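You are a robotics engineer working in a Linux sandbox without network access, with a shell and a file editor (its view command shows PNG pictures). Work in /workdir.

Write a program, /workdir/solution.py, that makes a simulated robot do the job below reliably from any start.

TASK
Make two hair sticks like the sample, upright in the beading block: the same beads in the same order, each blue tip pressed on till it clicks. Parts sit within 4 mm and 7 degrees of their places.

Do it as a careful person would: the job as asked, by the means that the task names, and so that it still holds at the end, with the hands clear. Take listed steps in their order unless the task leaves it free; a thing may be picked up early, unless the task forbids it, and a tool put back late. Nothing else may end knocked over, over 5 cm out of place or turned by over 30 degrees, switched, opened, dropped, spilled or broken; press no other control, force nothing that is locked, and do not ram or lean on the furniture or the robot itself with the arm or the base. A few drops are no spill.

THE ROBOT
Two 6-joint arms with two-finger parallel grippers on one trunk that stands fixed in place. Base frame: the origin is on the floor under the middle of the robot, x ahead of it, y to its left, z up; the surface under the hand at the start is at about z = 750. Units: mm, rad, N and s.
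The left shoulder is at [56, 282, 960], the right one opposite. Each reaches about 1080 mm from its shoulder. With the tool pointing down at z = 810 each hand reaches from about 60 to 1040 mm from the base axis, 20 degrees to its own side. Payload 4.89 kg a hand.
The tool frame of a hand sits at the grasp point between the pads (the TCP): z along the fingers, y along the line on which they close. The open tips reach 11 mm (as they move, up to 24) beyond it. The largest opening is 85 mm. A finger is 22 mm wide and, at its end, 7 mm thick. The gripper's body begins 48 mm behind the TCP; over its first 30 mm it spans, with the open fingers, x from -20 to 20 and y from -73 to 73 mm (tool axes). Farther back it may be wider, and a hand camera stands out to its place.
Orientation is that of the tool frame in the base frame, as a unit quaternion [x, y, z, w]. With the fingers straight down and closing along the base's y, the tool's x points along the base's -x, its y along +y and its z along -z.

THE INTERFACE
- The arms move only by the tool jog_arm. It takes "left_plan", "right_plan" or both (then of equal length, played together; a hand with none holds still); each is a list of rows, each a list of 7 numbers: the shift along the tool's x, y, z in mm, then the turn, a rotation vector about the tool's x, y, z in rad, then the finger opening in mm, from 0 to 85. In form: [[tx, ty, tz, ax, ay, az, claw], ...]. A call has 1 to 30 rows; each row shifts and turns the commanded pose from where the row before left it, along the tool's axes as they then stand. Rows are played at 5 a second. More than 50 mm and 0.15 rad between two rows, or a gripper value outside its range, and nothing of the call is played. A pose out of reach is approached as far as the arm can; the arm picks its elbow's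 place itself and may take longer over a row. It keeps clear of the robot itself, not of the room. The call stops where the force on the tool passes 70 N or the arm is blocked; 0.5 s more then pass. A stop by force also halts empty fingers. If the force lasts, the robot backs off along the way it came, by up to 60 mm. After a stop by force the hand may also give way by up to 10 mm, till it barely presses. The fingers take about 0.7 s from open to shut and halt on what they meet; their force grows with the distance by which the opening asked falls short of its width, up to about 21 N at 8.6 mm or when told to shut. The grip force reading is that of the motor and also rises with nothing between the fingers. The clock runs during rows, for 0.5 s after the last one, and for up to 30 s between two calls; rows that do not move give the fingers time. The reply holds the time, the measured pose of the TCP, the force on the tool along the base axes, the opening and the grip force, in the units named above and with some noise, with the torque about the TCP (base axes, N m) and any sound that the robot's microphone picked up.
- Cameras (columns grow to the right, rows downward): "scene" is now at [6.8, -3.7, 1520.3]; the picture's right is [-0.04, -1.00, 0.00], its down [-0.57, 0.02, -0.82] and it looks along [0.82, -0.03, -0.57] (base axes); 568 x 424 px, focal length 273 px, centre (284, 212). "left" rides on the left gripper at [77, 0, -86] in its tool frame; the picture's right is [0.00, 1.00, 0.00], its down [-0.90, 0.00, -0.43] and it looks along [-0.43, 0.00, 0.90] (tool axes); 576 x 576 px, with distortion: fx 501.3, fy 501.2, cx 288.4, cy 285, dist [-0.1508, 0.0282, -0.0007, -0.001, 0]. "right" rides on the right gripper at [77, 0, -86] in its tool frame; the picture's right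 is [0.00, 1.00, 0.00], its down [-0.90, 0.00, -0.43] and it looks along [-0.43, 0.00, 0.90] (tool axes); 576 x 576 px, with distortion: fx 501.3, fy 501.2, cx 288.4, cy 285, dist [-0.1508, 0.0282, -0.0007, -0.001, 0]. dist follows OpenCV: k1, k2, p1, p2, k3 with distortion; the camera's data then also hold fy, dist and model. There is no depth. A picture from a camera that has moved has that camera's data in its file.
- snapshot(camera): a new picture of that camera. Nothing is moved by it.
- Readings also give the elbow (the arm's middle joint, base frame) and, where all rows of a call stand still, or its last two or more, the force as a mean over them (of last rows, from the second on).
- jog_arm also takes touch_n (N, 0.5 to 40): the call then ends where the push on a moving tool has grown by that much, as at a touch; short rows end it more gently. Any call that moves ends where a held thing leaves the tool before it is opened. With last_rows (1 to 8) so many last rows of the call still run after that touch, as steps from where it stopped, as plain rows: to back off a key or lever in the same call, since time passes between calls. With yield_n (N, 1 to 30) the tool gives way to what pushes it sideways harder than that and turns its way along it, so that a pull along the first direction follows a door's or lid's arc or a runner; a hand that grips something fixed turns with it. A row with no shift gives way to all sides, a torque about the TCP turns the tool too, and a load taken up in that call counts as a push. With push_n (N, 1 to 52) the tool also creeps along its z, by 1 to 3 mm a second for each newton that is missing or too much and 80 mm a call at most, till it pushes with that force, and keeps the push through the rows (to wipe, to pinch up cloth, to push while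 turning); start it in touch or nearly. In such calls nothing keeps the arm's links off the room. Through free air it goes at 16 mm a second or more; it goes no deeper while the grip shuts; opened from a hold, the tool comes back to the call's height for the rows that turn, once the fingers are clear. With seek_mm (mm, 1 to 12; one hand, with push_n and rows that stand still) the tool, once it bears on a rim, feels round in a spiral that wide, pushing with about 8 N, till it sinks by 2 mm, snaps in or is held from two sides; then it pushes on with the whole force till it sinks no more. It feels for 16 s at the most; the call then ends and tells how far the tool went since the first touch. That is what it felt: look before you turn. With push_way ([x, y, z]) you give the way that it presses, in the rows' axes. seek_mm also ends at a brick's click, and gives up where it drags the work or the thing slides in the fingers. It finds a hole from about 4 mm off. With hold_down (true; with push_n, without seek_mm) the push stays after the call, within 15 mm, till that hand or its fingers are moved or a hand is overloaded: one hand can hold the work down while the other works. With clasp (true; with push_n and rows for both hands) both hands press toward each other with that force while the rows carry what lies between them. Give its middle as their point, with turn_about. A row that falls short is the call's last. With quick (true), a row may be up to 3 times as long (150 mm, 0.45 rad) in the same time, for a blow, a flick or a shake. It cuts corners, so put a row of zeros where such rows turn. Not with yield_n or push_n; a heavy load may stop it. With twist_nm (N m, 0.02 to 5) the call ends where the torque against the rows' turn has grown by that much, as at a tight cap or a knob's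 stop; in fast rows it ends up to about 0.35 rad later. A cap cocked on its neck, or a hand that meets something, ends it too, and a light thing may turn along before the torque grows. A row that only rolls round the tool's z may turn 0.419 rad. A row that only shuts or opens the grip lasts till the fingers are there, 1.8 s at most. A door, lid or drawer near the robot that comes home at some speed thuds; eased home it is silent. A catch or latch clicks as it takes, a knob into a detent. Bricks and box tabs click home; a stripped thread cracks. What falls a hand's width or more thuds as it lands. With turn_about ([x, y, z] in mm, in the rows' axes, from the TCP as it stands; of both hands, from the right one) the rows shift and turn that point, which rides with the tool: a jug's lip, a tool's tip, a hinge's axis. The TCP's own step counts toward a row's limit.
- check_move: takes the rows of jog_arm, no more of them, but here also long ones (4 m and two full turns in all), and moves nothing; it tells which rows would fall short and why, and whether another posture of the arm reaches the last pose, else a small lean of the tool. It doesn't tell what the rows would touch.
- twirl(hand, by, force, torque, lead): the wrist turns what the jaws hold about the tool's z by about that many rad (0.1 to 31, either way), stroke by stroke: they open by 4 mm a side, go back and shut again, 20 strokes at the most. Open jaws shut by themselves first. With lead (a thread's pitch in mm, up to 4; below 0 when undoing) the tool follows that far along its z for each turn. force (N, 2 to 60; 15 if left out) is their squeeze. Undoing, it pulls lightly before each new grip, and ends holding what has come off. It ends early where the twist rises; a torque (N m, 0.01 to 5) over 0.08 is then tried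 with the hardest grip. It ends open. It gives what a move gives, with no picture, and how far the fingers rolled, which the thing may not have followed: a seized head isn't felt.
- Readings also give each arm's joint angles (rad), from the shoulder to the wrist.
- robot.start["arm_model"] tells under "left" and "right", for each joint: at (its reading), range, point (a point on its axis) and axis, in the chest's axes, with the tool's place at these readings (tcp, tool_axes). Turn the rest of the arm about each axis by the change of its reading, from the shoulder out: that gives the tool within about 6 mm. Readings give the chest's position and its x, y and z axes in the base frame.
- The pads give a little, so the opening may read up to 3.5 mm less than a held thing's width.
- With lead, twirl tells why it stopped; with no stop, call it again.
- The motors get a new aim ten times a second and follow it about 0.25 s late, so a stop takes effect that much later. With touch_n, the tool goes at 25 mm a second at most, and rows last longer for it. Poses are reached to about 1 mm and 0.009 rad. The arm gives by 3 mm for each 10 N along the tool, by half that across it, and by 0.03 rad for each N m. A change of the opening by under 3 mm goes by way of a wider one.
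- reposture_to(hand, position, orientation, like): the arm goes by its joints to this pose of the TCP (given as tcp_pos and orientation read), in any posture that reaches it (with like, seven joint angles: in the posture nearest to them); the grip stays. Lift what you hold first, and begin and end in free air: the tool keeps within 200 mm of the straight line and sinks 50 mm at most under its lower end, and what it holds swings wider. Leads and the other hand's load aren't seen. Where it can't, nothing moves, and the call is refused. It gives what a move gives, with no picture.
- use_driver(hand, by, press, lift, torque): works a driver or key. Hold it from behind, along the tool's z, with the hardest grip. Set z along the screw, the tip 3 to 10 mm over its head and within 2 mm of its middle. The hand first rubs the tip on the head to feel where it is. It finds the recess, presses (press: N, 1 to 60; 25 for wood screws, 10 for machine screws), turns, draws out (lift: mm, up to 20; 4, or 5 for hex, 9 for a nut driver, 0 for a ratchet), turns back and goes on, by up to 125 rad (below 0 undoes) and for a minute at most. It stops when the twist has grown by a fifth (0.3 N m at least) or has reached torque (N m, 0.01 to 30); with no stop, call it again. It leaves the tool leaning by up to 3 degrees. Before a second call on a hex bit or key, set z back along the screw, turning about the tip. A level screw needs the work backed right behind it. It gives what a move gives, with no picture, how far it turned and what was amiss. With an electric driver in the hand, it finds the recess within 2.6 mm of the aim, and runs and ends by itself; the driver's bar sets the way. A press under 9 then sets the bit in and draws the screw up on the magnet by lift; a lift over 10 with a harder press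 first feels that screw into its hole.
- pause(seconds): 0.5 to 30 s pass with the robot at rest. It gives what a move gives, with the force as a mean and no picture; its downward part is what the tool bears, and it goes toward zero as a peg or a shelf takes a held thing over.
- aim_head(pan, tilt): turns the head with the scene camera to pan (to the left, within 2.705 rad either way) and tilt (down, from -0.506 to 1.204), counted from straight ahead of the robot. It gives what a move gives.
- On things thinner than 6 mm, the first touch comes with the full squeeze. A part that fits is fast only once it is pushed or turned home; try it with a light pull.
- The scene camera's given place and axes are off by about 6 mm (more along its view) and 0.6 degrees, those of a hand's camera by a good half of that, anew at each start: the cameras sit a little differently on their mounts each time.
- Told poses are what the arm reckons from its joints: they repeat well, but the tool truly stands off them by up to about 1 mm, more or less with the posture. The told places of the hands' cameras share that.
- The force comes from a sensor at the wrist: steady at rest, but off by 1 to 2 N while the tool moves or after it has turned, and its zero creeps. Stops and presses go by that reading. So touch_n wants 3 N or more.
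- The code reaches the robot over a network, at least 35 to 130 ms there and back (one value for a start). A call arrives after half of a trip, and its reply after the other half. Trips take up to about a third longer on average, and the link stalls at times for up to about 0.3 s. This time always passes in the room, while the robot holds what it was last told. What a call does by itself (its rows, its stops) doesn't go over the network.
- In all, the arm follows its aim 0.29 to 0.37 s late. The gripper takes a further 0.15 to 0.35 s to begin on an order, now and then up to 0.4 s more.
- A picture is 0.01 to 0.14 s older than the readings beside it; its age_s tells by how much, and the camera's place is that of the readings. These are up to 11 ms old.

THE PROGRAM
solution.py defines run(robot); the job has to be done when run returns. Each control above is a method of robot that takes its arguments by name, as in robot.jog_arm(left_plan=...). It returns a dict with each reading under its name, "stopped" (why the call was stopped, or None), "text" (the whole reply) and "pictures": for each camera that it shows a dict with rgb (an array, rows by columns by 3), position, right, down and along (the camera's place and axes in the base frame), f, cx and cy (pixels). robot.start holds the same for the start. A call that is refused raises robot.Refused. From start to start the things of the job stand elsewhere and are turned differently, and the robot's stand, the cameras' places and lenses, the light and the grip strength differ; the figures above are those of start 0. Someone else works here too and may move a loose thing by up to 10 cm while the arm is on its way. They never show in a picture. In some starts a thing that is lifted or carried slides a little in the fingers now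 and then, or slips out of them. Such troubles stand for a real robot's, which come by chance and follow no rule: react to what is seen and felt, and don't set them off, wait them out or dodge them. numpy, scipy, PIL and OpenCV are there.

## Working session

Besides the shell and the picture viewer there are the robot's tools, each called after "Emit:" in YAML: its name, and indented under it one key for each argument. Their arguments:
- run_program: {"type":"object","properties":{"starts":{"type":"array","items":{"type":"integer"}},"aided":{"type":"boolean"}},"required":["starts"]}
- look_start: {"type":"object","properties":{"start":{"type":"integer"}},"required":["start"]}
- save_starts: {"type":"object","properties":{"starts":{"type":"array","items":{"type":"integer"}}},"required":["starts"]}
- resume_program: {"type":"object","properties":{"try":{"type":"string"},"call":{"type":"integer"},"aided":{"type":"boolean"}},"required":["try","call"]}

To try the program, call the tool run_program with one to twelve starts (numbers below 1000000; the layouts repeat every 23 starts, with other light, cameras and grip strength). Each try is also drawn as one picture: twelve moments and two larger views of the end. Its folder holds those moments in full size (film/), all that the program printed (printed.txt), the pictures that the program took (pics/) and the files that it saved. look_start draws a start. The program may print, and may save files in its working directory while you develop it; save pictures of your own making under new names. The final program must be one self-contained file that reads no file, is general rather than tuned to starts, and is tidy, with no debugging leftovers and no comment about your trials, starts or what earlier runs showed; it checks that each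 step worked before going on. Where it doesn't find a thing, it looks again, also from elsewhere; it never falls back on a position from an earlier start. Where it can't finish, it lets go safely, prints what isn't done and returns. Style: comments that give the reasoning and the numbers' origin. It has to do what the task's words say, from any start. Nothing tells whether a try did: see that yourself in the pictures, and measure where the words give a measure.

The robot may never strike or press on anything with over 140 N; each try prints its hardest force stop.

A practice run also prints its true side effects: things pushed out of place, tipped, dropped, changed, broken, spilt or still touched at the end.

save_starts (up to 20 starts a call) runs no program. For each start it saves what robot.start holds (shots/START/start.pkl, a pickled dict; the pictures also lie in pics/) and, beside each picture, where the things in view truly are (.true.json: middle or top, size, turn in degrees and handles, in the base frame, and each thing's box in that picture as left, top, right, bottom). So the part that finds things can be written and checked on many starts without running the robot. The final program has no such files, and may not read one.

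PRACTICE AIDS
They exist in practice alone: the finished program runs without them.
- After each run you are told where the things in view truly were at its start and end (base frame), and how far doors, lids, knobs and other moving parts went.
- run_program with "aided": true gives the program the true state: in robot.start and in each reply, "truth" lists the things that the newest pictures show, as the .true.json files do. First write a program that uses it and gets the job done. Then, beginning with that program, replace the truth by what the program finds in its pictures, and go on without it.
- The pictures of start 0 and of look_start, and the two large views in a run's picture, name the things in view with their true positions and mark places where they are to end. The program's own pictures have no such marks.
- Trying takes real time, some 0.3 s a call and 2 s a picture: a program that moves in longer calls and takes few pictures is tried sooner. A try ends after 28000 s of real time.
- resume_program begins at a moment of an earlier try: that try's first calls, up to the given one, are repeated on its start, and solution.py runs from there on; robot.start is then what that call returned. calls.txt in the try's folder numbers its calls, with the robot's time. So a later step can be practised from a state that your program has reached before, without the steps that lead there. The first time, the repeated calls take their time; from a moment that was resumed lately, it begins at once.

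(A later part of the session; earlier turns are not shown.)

Emit:
run_program:
  starts: [230,254,255,258,259,260,263,268,269,270,273,274]

```text
start 230: the program ran to its end; ended at 1131 s after 565 calls; force stops 0; side effects: none; picture: runs/024_start230/film.png
truly, at the start (base frame, mm): hair stick middle [695.0, 50.0, 774.0], turned 0.0 degrees; barrel bead middle [769.0, 182.0, 765.0], turned 97.0 degrees; disc bead middle [659.0, 196.0, 759.0], turned 74.0 degrees; round bead middle [718.0, 241.0, 765.0], turned -4.0 degrees; hair stick middle [742.0, 50.0, 774.0], turned 0.0 degrees; barrel bead middle [853.0, 265.0, 765.0], turned -75.0 degrees; disc bead middle [905.0, 64.0, 763.0], turned -78.0 degrees; round bead middle [851.0, -165.0, 765.0], turned -13.0 degrees; small bead middle [899.0, -86.0, 764.0], turned -134.0 degrees; pointed tip middle [790.0, 146.0, 767.0], turned 167.0 degrees; pointed tip middle [718.0, -58.0, 767.0], turned -176.0 degrees; flat paint brush middle [705.0, 385.0, 754.0], turned -98.0 degrees; painted t-shirt middle [553.0, 589.0, 782.0], its own corners (two of the hem, then the upper outer ends) [[474.0, 585.0, 751.0], [546.0, 593.0, 751.0], [602.0, 491.0, 751.0], [498.0, 666.0, 751.0]], the middle of its top edge [637.0, 567.0, 755.0], 20% lying open; resin brush middle [738.0, 385.0, 753.0], turned -94.0 degrees; wooden liner brush middle [715.0, -295.0, 753.0], turned 103.0 degrees; blue paint jar lid middle [825.0, -225.0, 785.0], turned -80.0 degrees
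truly, at the end (base frame, mm): hair stick middle [825.0, 91.0, 850.0], turned -41.0 degrees; barrel bead middle [828.0, 9.0, 883.0], turned 119.0 degrees; disc bead middle [824.0, 92.0, 895.0], turned 164.0 degrees; round bead middle [825.0, 92.0, 907.0], turned 30.0 degrees; small bead middle [828.0, 8.0, 921.0], turned -64.0 degrees; hair stick middle [826.0, 9.0, 850.0], turned -67.0 degrees; barrel bead middle [825.0, 92.0, 883.0], turned -94.0 degrees; disc bead middle [828.0, 9.0, 895.0], turned -28.0 degrees; round bead middle [828.0, 8.0, 907.0], turned 9.0 degrees; small bead middle [825.0, 92.0, 921.0], turned -125.0 degrees; pointed tip middle [825.0, 93.0, 936.0], turned 162.0 degrees; painted t-shirt middle [553.0, 589.0, 782.0], its own corners (two of the hem, then the upper outer ends) [[474.0, 585.0, 751.0], [546.0, 593.0, 751.0], [602.0, 491.0, 751.0], [498.0, 666.0, 751.0]], the middle of its top edge [637.0, 567.0, 755.0], 20% lying open; polishing cloth middle [571.0, -605.0, 768.0], its own corners [[503.0, -530.0, 755.0], [485.0, -613.0, 756.0], [652.0, -627.0, 751.0], [612.0, -507.0, 751.0]], 24% lying open; flat paint brush middle [705.0, 385.0, 754.0], turned -98.0 degrees; resin brush middle [738.0, 385.0, 753.0], turned -94.0 degrees; wooden liner brush middle [715.0, -295.0, 753.0], turned 103.0 degrees
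truly, parts that move: banding wheel turns from 0 (shut) to 360 (open) degrees: -0 at the start, -0 to -0 on the way, -0 at the end
[90] The sample, from the collar up: red bead, white bead, green bead, yellow bead
[565] Both hair sticks stand finished in the block.
[565] calls 565 cpu 266 15:35 16:18

start 254: the program ran to its end; ended at 1185 s after 560 calls; force stops 0; side effects: none; picture: runs/024_start254/film.png
truly, at the start (base frame, mm): hair stick middle [695.0, 100.0, 774.0], turned 0.0 degrees; barrel bead middle [745.0, 396.0, 759.0], turned 22.0 degrees; disc bead middle [827.0, 311.0, 763.0], turned 168.0 degrees; round bead middle [703.0, 296.0, 765.0], turned 29.0 degrees; small bead middle [882.0, 126.0, 764.0], turned -177.0 degrees; hair stick middle [742.0, 100.0, 774.0], turned 0.0 degrees; barrel bead middle [652.0, -37.0, 759.0], turned -39.0 degrees; round bead middle [852.0, -106.0, 765.0], turned -32.0 degrees; small bead middle [676.0, 222.0, 764.0], turned 85.0 degrees; pointed tip middle [629.0, 91.0, 757.0], turned -48.0 degrees; pointed tip middle [773.0, -175.0, 760.0], turned 134.0 degrees; flat paint brush middle [705.0, 435.0, 754.0], turned -98.0 degrees; resin brush middle [748.0, 476.0, 753.0], turned -98.0 degrees; mixing dish middle [840.0, 400.0, 763.0], turned -60.0 degrees; sample middle [882.0, 250.0, 852.0], turned -90.0 degrees; wooden liner brush middle [715.0, -245.0, 753.0], turned 103.0 degrees
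truly, at the end (base frame, mm): hair stick middle [826.0, 139.0, 850.0], turned -40.0 degrees; barrel bead middle [827.0, 60.0, 883.0], turned -32.0 degrees; disc bead middle [826.0, 138.0, 895.0], turned 162.0 degrees; round bead middle [826.0, 137.0, 907.0], turned 86.0 degrees; small bead middle [828.0, 60.0, 921.0], turned -118.0 degrees; hair stick middle [826.0, 60.0, 850.0], turned -64.0 degrees; barrel bead middle [826.0, 138.0, 883.0], turned 72.0 degrees; disc bead middle [827.0, 60.0, 895.0], turned 173.0 degrees; round bead middle [827.0, 60.0, 907.0], turned -28.0 degrees; small bead middle [826.0, 137.0, 921.0], turned 107.0 degrees; pointed tip middle [827.0, 137.0, 936.0], turned -69.0 degrees; polishing cloth middle [571.0, -555.0, 768.0], its own corners [[503.0, -480.0, 755.0], [485.0, -563.0, 756.0], [652.0, -577.0, 751.0], [612.0, -457.0, 751.0]], 24% lying open; painted t-shirt middle [553.0, 639.0, 782.0], its own corners (two of the hem, then the upper outer ends) [[474.0, 635.0, 751.0], [546.0, 643.0, 751.0], [602.0, 541.0, 751.0], [498.0, 716.0, 751.0]], the middle of its top edge [637.0, 617.0, 755.0], 20% lying open; flat paint brush middle [705.0, 435.0, 754.0], turned -98.0 degrees; resin brush middle [749.0, 476.0, 753.0], turned -102.0 degrees
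truly, parts that move: banding wheel turns from 0 (shut) to 360 (open) degrees: -0 at the start, -0 to -0 on the way, -0 at the end
[85] The sample, from the collar up: red bead, white bead, green bead, yellow bead
[560] Both hair sticks stand finished in the block.
[560] calls 560 cpu 270 15:35 16:21

start 255: the program ran to its end; ended at 1294 s after 635 calls; force stops 0; side effects: none; picture: runs/024_start255/film.png
truly, at the start (base frame, mm): hair stick middle [695.0, 150.0, 774.0], turned 0.0 degrees; barrel bead middle [798.0, 248.0, 765.0], turned 109.0 degrees; disc bead middle [825.0, 345.0, 763.0], turned -75.0 degrees; round bead middle [854.0, 2.0, 765.0], turned -27.0 degrees; hair stick middle [742.0, 150.0, 774.0], turned 0.0 degrees; barrel bead middle [896.0, 228.0, 765.0], turned 130.0 degrees; disc bead middle [875.0, -53.0, 763.0], turned 72.0 degrees; round bead middle [681.0, -68.0, 765.0], turned -167.0 degrees; small bead middle [688.0, -22.0, 764.0], turned 12.0 degrees; pointed tip middle [652.0, 117.0, 757.0], turned -75.0 degrees; pointed tip middle [812.0, -20.0, 767.0], turned -134.0 degrees; wooden liner brush middle [715.0, -195.0, 753.0], turned 103.0 degrees; cotton bud middle [785.0, -210.0, 752.0], turned 70.0 degrees; blue paint jar lid middle [825.0, -125.0, 785.0], turned -80.0 degrees; cotton bud middle [808.0, -235.0, 752.0], turned 81.0 degrees; blue paint jar middle [825.0, -125.0, 768.0], turned -80.0 degrees
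truly, at the end (base frame, mm): hair stick middle [825.0, 192.0, 850.0], turned -39.0 degrees; barrel bead middle [825.0, 193.0, 883.0], turned 106.0 degrees; disc bead middle [825.0, 109.0, 895.0], turned -89.0 degrees; round bead middle [825.0, 109.0, 907.0], turned -11.0 degrees; small bead middle [825.0, 109.0, 921.0], turned -56.0 degrees; hair stick middle [825.0, 110.0, 850.0], turned -61.0 degrees; barrel bead middle [825.0, 110.0, 883.0], turned 159.0 degrees; disc bead middle [825.0, 194.0, 895.0], turned 91.0 degrees; round bead middle [825.0, 194.0, 907.0], turned -110.0 degrees; small bead middle [825.0, 194.0, 921.0], turned 55.0 degrees; pointed tip middle [826.0, 108.0, 936.0], turned -36.0 degrees; pointed tip middle [826.0, 194.0, 936.0], turned -170.0 degrees; polishing cloth middle [571.0, -505.0, 768.0], its own corners [[503.0, -430.0, 755.0], [485.0, -513.0, 756.0], [652.0, -527.0, 751.0], [612.0, -407.0, 751.0]], 24% lying open; painted t-shirt middle [553.0, 689.0, 782.0], its own corners (two of the hem, then the upper outer ends) [[474.0, 685.0, 751.0], [546.0, 693.0, 751.0], [602.0, 591.0, 751.0], [498.0, 766.0, 751.0]], the middle of its top edge [637.0, 667.0, 755.0], 20% lying open; flat paint brush middle [705.0, 485.0, 754.0], turned -98.0 degrees; resin brush middle [738.0, 485.0, 753.0], turned -94.0 degrees
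[85] The sample, from the collar up: red bead, white bead, green bead, yellow bead
[550] Trying again: the blue tip did not go in place.
[571] Trying again: the blue tip did not go in place.
[635] Both hair sticks stand finished in the block.
[635] calls 635 cpu 246 15:34 16:26

start 258: the program ran to its end; ended at 1447 s after 727 calls; force stops 0; side effects: none; picture: runs/024_start258/film.png
truly, at the start (base frame, mm): hair stick middle [745.0, -50.0, 774.0], turned 0.0 degrees; barrel bead middle [807.0, 230.0, 759.0], turned 135.0 degrees; disc bead middle [798.0, -179.0, 763.0], turned -32.0 degrees; round bead middle [819.0, 112.0, 765.0], turned 28.0 degrees; small bead middle [739.0, 167.0, 764.0], turned 152.0 degrees; hair stick middle [792.0, -50.0, 774.0], turned 0.0 degrees; disc bead middle [938.0, -215.0, 763.0], turned -13.0 degrees; round bead middle [740.0, -290.0, 757.0], turned 51.0 degrees; small bead middle [929.0, -166.0, 764.0], turned -16.0 degrees; pointed tip middle [793.0, 178.0, 767.0], turned 33.0 degrees; flat paint brush middle [755.0, 285.0, 754.0], turned -98.0 degrees; resin brush middle [788.0, 285.0, 753.0], turned -94.0 degrees; wooden liner brush middle [765.0, -395.0, 753.0], turned 103.0 degrees; painted t-shirt middle [603.0, 489.0, 782.0], its own corners (two of the hem, then the upper outer ends) [[524.0, 485.0, 751.0], [596.0, 493.0, 751.0], [652.0, 391.0, 751.0], [548.0, 566.0, 751.0]], the middle of its top edge [687.0, 467.0, 755.0], 20% lying open; blue paint jar lid middle [875.0, -325.0, 785.0], turned -80.0 degrees; blue paint jar middle [875.0, -325.0, 768.0], turned -80.0 degrees
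truly, at the end (base frame, mm): hair stick middle [876.0, -9.0, 850.0], turned -17.0 degrees; barrel bead middle [877.0, -9.0, 883.0], turned -90.0 degrees; disc bead middle [878.0, -9.0, 895.0], turned -89.0 degrees; round bead middle [878.0, -9.0, 907.0], turned 40.0 degrees; small bead middle [878.0, -9.0, 921.0], turned -140.0 degrees; hair stick middle [877.0, -90.0, 850.0], turned -38.0 degrees; barrel bead middle [878.0, -90.0, 883.0], turned 164.0 degrees; disc bead middle [878.0, -90.0, 895.0], turned 165.0 degrees; round bead middle [878.0, -90.0, 907.0], turned 54.0 degrees; small bead middle [878.0, -90.0, 921.0], turned 7.0 degrees; pointed tip middle [878.0, -9.0, 936.0], turned 113.0 degrees; painted t-shirt middle [603.0, 489.0, 782.0], its own corners (two of the hem, then the upper outer ends) [[524.0, 485.0, 751.0], [596.0, 493.0, 751.0], [652.0, 391.0, 751.0], [548.0, 566.0, 751.0]], the middle of its top edge [687.0, 467.0, 755.0], 20% lying open
truly, parts that move: banding wheel turns from 0 (shut) to 360 (open) degrees: -0 at the start, -0 to -0 on the way, -0 at the end; curing lamp button slides from 0 (shut) to 2 (open) mm: -0 at the start, -0 to -0 on the way, -0 at the end; curing lamp drawer slides from 0 (shut) to 100 (open) mm: 0 at the start, 0 to 0 on the way, 0 at the end; hair dryer switch slides from 0 (shut) to 24 (open) mm: -0 at the start, -0 to -0 on the way, -0 at the end
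[110] The sample, from the collar up: red bead, white bead, green bead, yellow bead
[247] Trying again: the fingers closed to 0.0 mm, which is not the white bead.
[265] Trying again: the right arm did not arrive: stopped in row 8 (right hand): the held thing left the tool; the commanded pose is now the measured one.
[290] Trying again: the right arm did not arrive: stopped in row 1 (right hand): the held thing left the tool; the commanded pose is now the measured one.
[534] Trying again: no camera can get a view of [1164.   -0.  761.].
[534] Trying again: no camera can get a view of [1161.   14.  761.].
[727] Both hair sticks stand finished in the block.
[727] calls 727 cpu 306 15:35 16:28

start 259: the program ran to its end; ended at 1177 s after 569 calls; force stops 0; side effects: none; picture: runs/024_start259/film.png
truly, at the start (base frame, mm): hair stick middle [745.0, -50.0, 774.0], turned 0.0 degrees; barrel bead middle [749.0, -160.0, 765.0], turned -89.0 degrees; disc bead middle [958.0, -21.0, 763.0], turned 65.0 degrees; round bead middle [792.0, -161.0, 765.0], turned -118.0 degrees; small bead middle [789.0, 150.0, 764.0], turned 172.0 degrees; hair stick middle [792.0, -50.0, 774.0], turned 0.0 degrees; barrel bead middle [726.0, -320.0, 757.0], turned -69.0 degrees; disc bead middle [729.0, 116.0, 763.0], turned 36.0 degrees; round bead middle [772.0, -255.0, 765.0], turned 163.0 degrees; pointed tip middle [791.0, 109.0, 767.0], turned -47.0 degrees; pointed tip middle [916.0, -240.0, 767.0], turned -46.0 degrees; wooden liner brush middle [765.0, -395.0, 753.0], turned 103.0 degrees; blue paint jar lid middle [875.0, -325.0, 785.0], turned -80.0 degrees; cotton bud middle [835.0, -410.0, 752.0], turned 70.0 degrees; flat paint brush middle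 [755.0, 285.0, 754.0], turned -98.0 degrees; blue paint jar middle [875.0, -325.0, 768.0], turned -80.0 degrees
truly, at the end (base frame, mm): hair stick middle [875.0, -11.0, 850.0], turned -14.0 degrees; barrel bead middle [877.0, -89.0, 883.0], turned -135.0 degrees; disc bead middle [877.0, -89.0, 895.0], turned 32.0 degrees; round bead middle [877.0, -12.0, 907.0], turned -140.0 degrees; small bead middle [876.0, -11.0, 921.0], turned -137.0 degrees; hair stick middle [876.0, -89.0, 850.0], turned -56.0 degrees; barrel bead middle [876.0, -11.0, 883.0], turned 103.0 degrees; disc bead middle [876.0, -11.0, 895.0], turned 110.0 degrees; round bead middle [877.0, -88.0, 907.0], turned 139.0 degrees; small bead middle [877.0, -88.0, 921.0], turned -117.0 degrees; pointed tip middle [877.0, -12.0, 936.0], turned 14.0 degrees; painted t-shirt middle [603.0, 489.0, 782.0], its own corners (two of the hem, then the upper outer ends) [[524.0, 485.0, 751.0], [596.0, 493.0, 751.0], [652.0, 391.0, 751.0], [548.0, 566.0, 751.0]], the middle of its top edge [687.0, 467.0, 755.0], 20% lying open
truly, parts that move: banding wheel turns from 0 (shut) to 360 (open) degrees: -0 at the start, -0 to -0 on the way, -0 at the end; curing lamp button slides from 0 (shut) to 2 (open) mm: -0 at the start, -0 to -0 on the way, -0 at the end
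[110] The sample, from the collar up: red bead, white bead, green bead, yellow bead
[569] Both hair sticks stand finished in the block.
[569] calls 569 cpu 254 15:34 16:20

start 260: the program ran to its end; ended at 1175 s after 592 calls; force stops 0; side effects: none; picture: runs/024_start260/film.png
truly, at the start (base frame, mm): hair stick middle [795.0, 150.0, 774.0], turned 0.0 degrees; barrel bead middle [932.0, 365.0, 765.0], turned 25.0 degrees; disc bead middle [759.0, 81.0, 760.0], turned -17.0 degrees; round bead middle [860.0, 14.0, 765.0], turned -170.0 degrees; small bead middle [767.0, 430.0, 756.0], turned -147.0 degrees; hair stick middle [842.0, 150.0, 774.0], turned 0.0 degrees; small bead middle [870.0, -147.0, 756.0], turned -50.0 degrees; pointed tip middle [744.0, 33.0, 757.0], turned -58.0 degrees; pointed tip middle [833.0, -102.0, 757.0], turned 155.0 degrees; resin brush middle [838.0, 485.0, 753.0], turned -94.0 degrees; flat paint brush middle [803.0, 524.0, 754.0], turned -95.0 degrees; wooden liner brush middle [815.0, -195.0, 753.0], turned 103.0 degrees; polishing cloth middle [671.0, -505.0, 768.0], its own corners [[603.0, -430.0, 755.0], [585.0, -513.0, 756.0], [752.0, -527.0, 751.0], [712.0, -407.0, 751.0]], 24% lying open; small project board middle [890.0, 150.0, 762.0], turned -90.0 degrees; beading block middle [925.0, 150.0, 784.0], turned -90.0 degrees
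truly, at the end (base frame, mm): hair stick middle [924.0, 189.0, 850.0], turned 30.0 degrees; barrel bead middle [924.0, 188.0, 883.0], turned 52.0 degrees; disc bead middle [923.0, 109.0, 895.0], turned -153.0 degrees; round bead middle [923.0, 187.0, 907.0], turned 175.0 degrees; small bead middle [922.0, 108.0, 921.0], turned -87.0 degrees; hair stick middle [924.0, 109.0, 850.0], turned 20.0 degrees; barrel bead middle [923.0, 109.0, 883.0], turned 112.0 degrees; disc bead middle [923.0, 187.0, 895.0], turned 93.0 degrees; round bead middle [922.0, 109.0, 907.0], turned -16.0 degrees; small bead middle [923.0, 187.0, 921.0], turned -21.0 degrees; pointed tip middle [923.0, 109.0, 936.0], turned -140.0 degrees; pointed tip middle [923.0, 187.0, 936.0], turned -54.0 degrees; polishing cloth middle [671.0, -505.0, 768.0], its own corners [[603.0, -430.0, 755.0], [585.0, -513.0, 756.0], [752.0, -527.0, 751.0], [712.0, -407.0, 751.0]], 24% lying open
truly, parts that move: curing lamp button slides from 0 (shut) to 2 (open) mm: -0 at the start, -0 to -0 on the way, -0 at the end; banding wheel turns from 0 (shut) to 360 (open) degrees: -0 at the start, -0 to -0 on the way, -0 at the end
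[86] The sample, from the collar up: red bead, white bead, green bead, yellow bead
[236] Trying again: the white bead has slid too far in the fingers.
[555] Trying again: the blue tip did not go in place.
[592] Both hair sticks stand finished in the block.
[592] calls 592 cpu 227 15:34 16:19

start 263: the program ran to its end; ended at 1208 s after 566 calls; force stops 0; side effects: none; picture: runs/024_start263/film.png
truly, at the start (base frame, mm): hair stick middle [745.0, 50.0, 774.0], turned 0.0 degrees; barrel bead middle [725.0, 312.0, 757.0], turned 154.0 degrees; disc bead middle [722.0, 237.0, 763.0], turned 165.0 degrees; round bead middle [868.0, 231.0, 765.0], turned 141.0 degrees; small bead middle [792.0, 271.0, 764.0], turned -42.0 degrees; hair stick middle [792.0, 50.0, 774.0], turned 0.0 degrees; barrel bead middle [900.0, -200.0, 759.0], turned 146.0 degrees; disc bead middle [915.0, -74.0, 763.0], turned -9.0 degrees; round bead middle [793.0, -61.0, 765.0], turned 76.0 degrees; small bead middle [950.0, -105.0, 764.0], turned -6.0 degrees; pointed tip middle [935.0, 114.0, 767.0], turned 180.0 degrees; pointed tip middle [786.0, 161.0, 767.0], turned -147.0 degrees; wooden liner brush middle [765.0, -295.0, 753.0], turned 103.0 degrees; flat paint brush middle [755.0, 385.0, 754.0], turned -98.0 degrees; resin brush middle [788.0, 385.0, 753.0], turned -94.0 degrees; painted t-shirt middle [603.0, 589.0, 782.0], its own corners (two of the hem, then the upper outer ends) [[524.0, 585.0, 751.0], [596.0, 593.0, 751.0], [652.0, 491.0, 751.0], [548.0, 666.0, 751.0]], the middle of its top edge [687.0, 567.0, 755.0], 20% lying open
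truly, at the end (base frame, mm): hair stick middle [874.0, 89.0, 850.0], turned 7.0 degrees; barrel bead middle [875.0, 11.0, 883.0], turned 32.0 degrees; disc bead middle [875.0, 10.0, 895.0], turned -100.0 degrees; round bead middle [873.0, 89.0, 907.0], turned 129.0 degrees; small bead middle [875.0, 10.0, 921.0], turned -23.0 degrees; hair stick middle [875.0, 10.0, 850.0], turned -28.0 degrees; barrel bead middle [873.0, 89.0, 883.0], turned 98.0 degrees; disc bead middle [873.0, 89.0, 895.0], turned -96.0 degrees; round bead middle [875.0, 10.0, 907.0], turned 49.0 degrees; small bead middle [873.0, 89.0, 921.0], turned -26.0 degrees; pointed tip middle [873.0, 89.0, 936.0], turned -129.0 degrees; painted t-shirt middle [603.0, 589.0, 782.0], its own corners (two of the hem, then the upper outer ends) [[524.0, 585.0, 751.0], [596.0, 593.0, 751.0], [652.0, 491.0, 751.0], [548.0, 666.0, 751.0]], the middle of its top edge [687.0, 567.0, 755.0], 20% lying open; polishing cloth middle [621.0, -605.0, 768.0], its own corners [[553.0, -530.0, 755.0], [535.0, -613.0, 756.0], [702.0, -627.0, 751.0], [662.0, -507.0, 751.0]], 24% lying open; flat paint brush middle [755.0, 385.0, 754.0], turned -98.0 degrees
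[92] The sample, from the collar up: red bead, white bead, green bead, yellow bead
[566] Both hair sticks stand finished in the block.
[566] calls 566 cpu 248 15:34 16:20

start 268: the program ran to its end; ended at 1266 s after 676 calls; force stops 0; side effects: none; picture: runs/024_start268/film.png
truly, at the start (base frame, mm): hair stick middle [695.0, 0.0, 774.0], turned 0.0 degrees; barrel bead middle [813.0, 179.0, 765.0], turned 112.0 degrees; disc bead middle [677.0, -136.0, 763.0], turned 47.0 degrees; round bead middle [765.0, 248.0, 758.0], turned 70.0 degrees; small bead middle [701.0, 208.0, 764.0], turned -103.0 degrees; hair stick middle [742.0, 0.0, 774.0], turned 0.0 degrees; barrel bead middle [846.0, -162.0, 765.0], turned -56.0 degrees; disc bead middle [674.0, -179.0, 763.0], turned 6.0 degrees; round bead middle [790.0, -225.0, 765.0], turned 93.0 degrees; small bead middle [905.0, -72.0, 764.0], turned 129.0 degrees; pointed tip middle [735.0, 119.0, 767.0], turned 100.0 degrees; pointed tip middle [894.0, -136.0, 767.0], turned 83.0 degrees; flat paint brush middle [705.0, 335.0, 754.0], turned -98.0 degrees; wooden liner brush middle [715.0, -345.0, 753.0], turned 103.0 degrees; resin brush middle [752.0, 336.0, 753.0], turned -96.0 degrees; blue paint jar lid middle [825.0, -275.0, 785.0], turned -80.0 degrees
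truly, at the end (base frame, mm): hair stick middle [826.0, 41.0, 850.0], turned -7.0 degrees; barrel bead middle [827.0, 41.0, 883.0], turned 30.0 degrees; disc bead middle [826.0, -42.0, 895.0], turned 27.0 degrees; round bead middle [827.0, 42.0, 907.0], turned -149.0 degrees; small bead middle [827.0, 42.0, 921.0], turned -26.0 degrees; hair stick middle [826.0, -41.0, 850.0], turned -45.0 degrees; barrel bead middle [826.0, -42.0, 883.0], turned -59.0 degrees; disc bead middle [827.0, 42.0, 895.0], turned 167.0 degrees; round bead middle [826.0, -42.0, 907.0], turned 79.0 degrees; small bead middle [827.0, -42.0, 921.0], turned 127.0 degrees; pointed tip middle [827.0, 43.0, 936.0], turned 109.0 degrees; painted t-shirt middle [553.0, 539.0, 782.0], its own corners (two of the hem, then the upper outer ends) [[474.0, 535.0, 751.0], [546.0, 543.0, 751.0], [602.0, 441.0, 751.0], [498.0, 616.0, 751.0]], the middle of its top edge [637.0, 517.0, 755.0], 20% lying open; polishing cloth middle [571.0, -655.0, 768.0], its own corners [[503.0, -580.0, 755.0], [484.0, -663.0, 756.0], [652.0, -677.0, 751.0], [612.0, -557.0, 751.0]], 24% lying open; flat paint brush middle [705.0, 335.0, 754.0], turned -98.0 degrees; wooden liner brush middle [715.0, -345.0, 753.0], turned 103.0 degrees; yellow pendant middle [780.0, 560.0, 805.0], turned -90.0 degrees
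truly, parts that move: banding wheel turns from 0 (shut) to 360 (open) degrees: -0 at the start, -0 to -0 on the way, -0 at the end; curing lamp button slides from 0 (shut) to 2 (open) mm: -0 at the start, -0 to -0 on the way, -0 at the end; curing lamp drawer slides from 0 (shut) to 100 (open) mm: 0 at the start, 0 to 0 on the way, 0 at the end
[93] The sample, from the collar up: red bead, white bead, green bead, yellow bead
[364] Trying again: the left arm did not arrive: stopped in row 28 (left hand): the held thing left the tool; the commanded pose is now the measured one.
[399] Trying again: the left arm did not arrive: stopped in row 16 (left hand): the held thing left the tool; the commanded pose is now the measured one.
[457] Trying again: the right arm did not arrive: stopped in row 7 (right hand): the held thing left the tool; the commanded pose is now the measured one.
[676] Both hair sticks stand finished in the block.
[676] calls 676 cpu 276 15:34 16:22

start 269: the program ran to its end; ended at 1157 s after 555 calls; force stops 0; side effects: none; picture: runs/024_start269/film.png
truly, at the start (base frame, mm): hair stick middle [695.0, 0.0, 774.0], turned 0.0 degrees; barrel bead middle [705.0, 224.0, 765.0], turned -163.0 degrees; disc bead middle [894.0, 37.0, 763.0], turned -2.0 degrees; round bead middle [755.0, 243.0, 757.0], turned 166.0 degrees; hair stick middle [742.0, 0.0, 774.0], turned 0.0 degrees; barrel bead middle [762.0, -269.0, 757.0], turned 48.0 degrees; disc bead middle [689.0, -194.0, 763.0], turned 119.0 degrees; round bead middle [878.0, -152.0, 765.0], turned -167.0 degrees; small bead middle [831.0, -168.0, 764.0], turned -62.0 degrees; pointed tip middle [804.0, 189.0, 767.0], turned 28.0 degrees; pointed tip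 middle [709.0, 181.0, 767.0], turned -22.0 degrees; wooden liner brush middle [715.0, -345.0, 753.0], turned 103.0 degrees; blue paint jar lid middle [825.0, -275.0, 785.0], turned -80.0 degrees; blue paint jar middle [825.0, -275.0, 768.0], turned -80.0 degrees; cotton bud middle [785.0, -360.0, 752.0], turned 70.0 degrees; flat paint brush middle [705.0, 335.0, 754.0], turned -98.0 degrees
truly, at the end (base frame, mm): hair stick middle [825.0, 38.0, 850.0], turned -16.0 degrees; barrel bead middle [825.0, 37.0, 883.0], turned 157.0 degrees; disc bead middle [827.0, -41.0, 895.0], turned 9.0 degrees; round bead middle [825.0, 37.0, 907.0], turned 157.0 degrees; small bead middle [827.0, -41.0, 921.0], turned -29.0 degrees; hair stick middle [826.0, -40.0, 850.0], turned -52.0 degrees; barrel bead middle [827.0, -40.0, 883.0], turned 5.0 degrees; disc bead middle [825.0, 37.0, 895.0], turned -68.0 degrees; round bead middle [827.0, -40.0, 907.0], turned -166.0 degrees; small bead middle [825.0, 37.0, 921.0], turned -44.0 degrees; pointed tip middle [827.0, -41.0, 936.0], turned 19.0 degrees; pointed tip middle [825.0, 37.0, 936.0], turned 39.0 degrees; painted t-shirt middle [553.0, 539.0, 782.0], its own corners (two of the hem, then the upper outer ends) [[474.0, 535.0, 751.0], [546.0, 543.0, 751.0], [602.0, 441.0, 751.0], [498.0, 616.0, 751.0]], the middle of its top edge [637.0, 517.0, 755.0], 20% lying open; polishing cloth middle [571.0, -655.0, 768.0], its own corners [[503.0, -580.0, 755.0], [484.0, -663.0, 756.0], [652.0, -677.0, 751.0], [612.0, -557.0, 751.0]], 24% lying open; flat paint brush middle [705.0, 335.0, 754.0], turned -98.0 degrees; wooden liner brush middle [715.0, -345.0, 753.0], turned 103.0 degrees
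truly, parts that move: banding wheel turns from 0 (shut) to 360 (open) degrees: -0 at the start, -0 to -0 on the way, -0 at the end; curing lamp button slides from 0 (shut) to 2 (open) mm: -0 at the start, -0 to -0 on the way, -0 at the end
[93] The sample, from the collar up: red bead, white bead, green bead, yellow bead
[555] Both hair sticks stand finished in the block.
[555] calls 555 cpu 259 15:34 16:19

start 270: the program ran to its end; ended at 1200 s after 574 calls; force stops 0; side effects: none; picture: runs/024_start270/film.png
truly, at the start (base frame, mm): hair stick middle [745.0, -50.0, 774.0], turned 0.0 degrees; barrel bead middle [876.0, 81.0, 765.0], turned 100.0 degrees; disc bead middle [945.0, -193.0, 763.0], turned 119.0 degrees; round bead middle [792.0, 156.0, 765.0], turned -51.0 degrees; small bead middle [736.0, 168.0, 764.0], turned 156.0 degrees; hair stick middle [792.0, -50.0, 774.0], turned 0.0 degrees; barrel bead middle [948.0, -78.0, 765.0], turned -41.0 degrees; disc bead middle [951.0, -271.0, 763.0], turned 126.0 degrees; round bead middle [720.0, -234.0, 765.0], turned -158.0 degrees; small bead middle [827.0, 95.0, 764.0], turned 105.0 degrees; pointed tip middle [761.0, -176.0, 767.0], turned -65.0 degrees; pointed tip middle [864.0, -274.0, 767.0], turned -10.0 degrees; wooden liner brush middle [765.0, -395.0, 753.0], turned 103.0 degrees; flat paint brush middle [755.0, 285.0, 754.0], turned -98.0 degrees; painted t-shirt middle [603.0, 489.0, 782.0], its own corners (two of the hem, then the upper outer ends) [[524.0, 485.0, 751.0], [596.0, 493.0, 751.0], [652.0, 391.0, 751.0], [548.0, 566.0, 751.0]], the middle of its top edge [687.0, 467.0, 755.0], 20% lying open; blue paint jar lid middle [875.0, -325.0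, 785.0], turned -80.0 degrees
truly, at the end (base frame, mm): hair stick middle [875.0, -10.0, 850.0], turned -15.0 degrees; barrel bead middle [875.0, -9.0, 883.0], turned 94.0 degrees; disc bead middle [875.0, -9.0, 895.0], turned 136.0 degrees; round bead middle [877.0, -88.0, 907.0], turned 13.0 degrees; small bead middle [875.0, -9.0, 921.0], turned 144.0 degrees; hair stick middle [876.0, -89.0, 850.0], turned -44.0 degrees; barrel bead middle [876.0, -89.0, 883.0], turned -86.0 degrees; disc bead middle [876.0, -88.0, 895.0], turned 148.0 degrees; round bead middle [875.0, -9.0, 907.0], turned 155.0 degrees; small bead middle [877.0, -88.0, 921.0], turned 104.0 degrees; painted t-shirt middle [603.0, 489.0, 782.0], its own corners (two of the hem, then the upper outer ends) [[524.0, 485.0, 751.0], [596.0, 493.0, 751.0], [652.0, 391.0, 751.0], [548.0, 566.0, 751.0]], the middle of its top edge [687.0, 467.0, 755.0], 20% lying open
truly, parts that move: banding wheel turns from 0 (shut) to 360 (open) degrees: -0 at the start, -0 to -0 on the way, -0 at the end; curing lamp button slides from 0 (shut) to 2 (open) mm: -0 at the start, -0 to -0 on the way, -0 at the end
[109] The sample, from the collar up: red bead, white bead, green bead, yellow bead
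[574] Both hair sticks stand finished in the block.
[574] calls 574 cpu 255 15:35 16:20

start 273: the program ran to its end; ended at 1308 s after 622 calls; force stops 0; side effects: none; picture: runs/024_start273/film.png
truly, at the start (base frame, mm): hair stick middle [745.0, 0.0, 774.0], turned 0.0 degrees; barrel bead middle [794.0, 194.0, 765.0], turned 5.0 degrees; disc bead middle [749.0, 129.0, 763.0], turned -82.0 degrees; round bead middle [818.0, 139.0, 765.0], turned 1.0 degrees; small bead middle [722.0, 246.0, 756.0], turned -174.0 degrees; hair stick middle [792.0, 0.0, 774.0], turned 0.0 degrees; barrel bead middle [763.0, -280.0, 757.0], turned 112.0 degrees; disc bead middle [875.0, 112.0, 763.0], turned 137.0 degrees; round bead middle [680.0, -176.0, 757.0], turned 69.0 degrees; small bead middle [863.0, -126.0, 764.0], turned 158.0 degrees; pointed tip middle [958.0, -49.0, 767.0], turned 20.0 degrees; pointed tip middle [959.0, 78.0, 767.0], turned -104.0 degrees; flat paint brush middle [755.0, 335.0, 754.0], turned -98.0 degrees; resin brush middle [788.0, 335.0, 753.0], turned -94.0 degrees; mixing dish middle [890.0, 300.0, 763.0], turned -60.0 degrees; painted t-shirt middle [603.0, 539.0, 782.0], its own corners (two of the hem, then the upper outer ends) [[524.0, 535.0, 751.0], [596.0, 543.0, 751.0], [652.0, 441.0, 751.0], [548.0, 616.0, 751.0]], the middle of its top edge [687.0, 517.0, 755.0], 20% lying open
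truly, at the end (base frame, mm): hair stick middle [876.0, 39.0, 850.0], turned -3.0 degrees; barrel bead middle [876.0, 39.0, 883.0], turned -25.0 degrees; disc bead middle [877.0, 40.0, 895.0], turned -55.0 degrees; round bead middle [877.0, 40.0, 907.0], turned 3.0 degrees; small bead middle [878.0, 40.0, 921.0], turned 136.0 degrees; hair stick middle [875.0, -39.0, 850.0], turned -39.0 degrees; barrel bead middle [876.0, -39.0, 883.0], turned 3.0 degrees; disc bead middle [876.0, -38.0, 895.0], turned 127.0 degrees; round bead middle [877.0, -38.0, 907.0], turned -18.0 degrees; small bead middle [877.0, -38.0, 921.0], turned -54.0 degrees; pointed tip middle [878.0, 39.0, 936.0], turned -55.0 degrees; painted t-shirt middle [603.0, 539.0, 782.0], its own corners (two of the hem, then the upper outer ends) [[524.0, 535.0, 751.0], [596.0, 543.0, 751.0], [652.0, 441.0, 751.0], [548.0, 616.0, 751.0]], the middle of its top edge [687.0, 517.0, 755.0], 20% lying open; polishing cloth middle [621.0, -655.0, 768.0], its own corners [[553.0, -580.0, 755.0], [534.0, -663.0, 756.0], [702.0, -677.0, 751.0], [662.0, -557.0, 751.0]], 24% lying open
truly, parts that move: banding wheel turns from 0 (shut) to 360 (open) degrees: -0 at the start, -0 to -0 on the way, -0 at the end; curing lamp button slides from 0 (shut) to 2 (open) mm: -0 at the start, -0 to -0 on the way, -0 at the end; curing lamp drawer slides from 0 (shut) to 100 (open) mm: 0 at the start, 0 to 0 on the way, 0 at the end
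[93] The sample, from the collar up: red bead, white bead, green bead, yellow bead
[344] Trying again: the right arm did not arrive: stopped in row 18 (right hand): the held thing left the tool; the commanded pose is now the measured one.
[622] Both hair sticks stand finished in the block.
[622] calls 622 cpu 283 15:34 16:22

start 274: the program ran to its end; ended at 1205 s after 569 calls; force stops 0; side effects: none; picture: runs/024_start274/film.png
truly, at the start (base frame, mm): hair stick middle [695.0, 100.0, 774.0], turned 0.0 degrees; barrel bead middle [704.0, 341.0, 759.0], turned 7.0 degrees; disc bead middle [778.0, 205.0, 763.0], turned -55.0 degrees; round bead middle [837.0, 313.0, 765.0], turned -89.0 degrees; small bead middle [770.0, 38.0, 764.0], turned -85.0 degrees; hair stick middle [742.0, 100.0, 774.0], turned 0.0 degrees; barrel bead middle [780.0, -146.0, 757.0], turned 140.0 degrees; disc bead middle [677.0, -166.0, 755.0], turned 140.0 degrees; round bead middle [827.0, -46.0, 765.0], turned -173.0 degrees; small bead middle [816.0, 5.0, 764.0], turned -63.0 degrees; pointed tip middle [716.0, 280.0, 767.0], turned -48.0 degrees; pointed tip middle [896.0, -128.0, 767.0], turned 149.0 degrees; wooden liner brush middle [715.0, -245.0, 753.0], turned 103.0 degrees; blue paint jar lid middle [825.0, -175.0, 785.0], turned -80.0 degrees; blue paint jar middle [825.0, -175.0, 768.0], turned -80.0 degrees; cotton bud middle [785.0, -260.0, 752.0], turned 70.0 degrees
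truly, at the end (base frame, mm): hair stick middle [824.0, 139.0, 850.0], turned -23.0 degrees; barrel bead middle [823.0, 140.0, 883.0], turned 46.0 degrees; disc bead middle [823.0, 140.0, 895.0], turned -50.0 degrees; round bead middle [823.0, 140.0, 907.0], turned -104.0 degrees; small bead middle [827.0, 58.0, 921.0], turned -74.0 degrees; hair stick middle [826.0, 59.0, 850.0], turned -59.0 degrees; barrel bead middle [827.0, 58.0, 883.0], turned -118.0 degrees; disc bead middle [826.0, 58.0, 895.0], turned 148.0 degrees; round bead middle [826.0, 58.0, 907.0], turned -174.0 degrees; small bead middle [822.0, 139.0, 921.0], turned -98.0 degrees; pointed tip middle [827.0, 58.0, 936.0], turned -32.0 degrees; pointed tip middle [822.0, 139.0, 936.0], turned 168.0 degrees; polishing cloth middle [571.0, -555.0, 768.0], its own corners [[503.0, -480.0, 755.0], [485.0, -563.0, 756.0], [652.0, -577.0, 751.0], [612.0, -457.0, 751.0]], 24% lying open; painted t-shirt middle [553.0, 639.0, 782.0], its own corners (two of the hem, then the upper outer ends) [[474.0, 635.0, 751.0], [546.0, 643.0, 751.0], [602.0, 541.0, 751.0], [498.0, 716.0, 751.0]], the middle of its top edge [637.0, 617.0, 755.0], 20% lying open; flat paint brush middle [705.0, 435.0, 754.0], turned -99.0 degrees; resin brush middle [738.0, 435.0, 753.0], turned -94.0 degrees
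truly, parts that move: banding wheel turns from 0 (shut) to 360 (open) degrees: -0 at the start, -0 to -0 on the way, -0 at the end
[85] The sample, from the collar up: red bead, white bead, green bead, yellow bead
[133] Trying again: the left arm did not arrive: stopped in row 21 (left hand): the held thing left the tool; the commanded pose is now the measured one.
[569] Both hair sticks stand finished in the block.
[569] calls 569 cpu 253 15:34 16:20
```

```bash
cd /workdir && ls && ls runs | tail -30 && wc -l src/*.py && awk 'length>120' src/*.py && cat build.sh
```

```text
build.sh
dev
mont.py
pics
runs
shots
solution.py
src
start0
t1.py
022_start219
022_start222
022_start223
022_start224
022_start227
022_start228
023_start230
023_start233
023_start234
023_start238
023_start239
023_start241
023_start242
023_start243
023_start244
023_start248
023_start249
023_start252
024_start230
024_start254
024_start255
024_start258
024_start259
024_start260
024_start263
024_start268
024_start269
024_start270
024_start273
024_start274
   108 src/a_head.py
    56 src/b_hand.py
   161 src/c_view.py
    77 src/d_block.py
   429 src/e_parts.py
   122 src/f_terrain.py
   284 src/g_arm.py
   199 src/h_plan.py
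   299 src/i_bench.py
   343 src/j_job.py
  2078 total
#!/bin/bash
# lib.py = the program proper; solution.py gets the dev files given as arguments appended
cd /workdir && cat src/*.py > dev/lib.py && if [ "$1" != lib ]; then cat src/*.py "$@" > solution.py; fi
```

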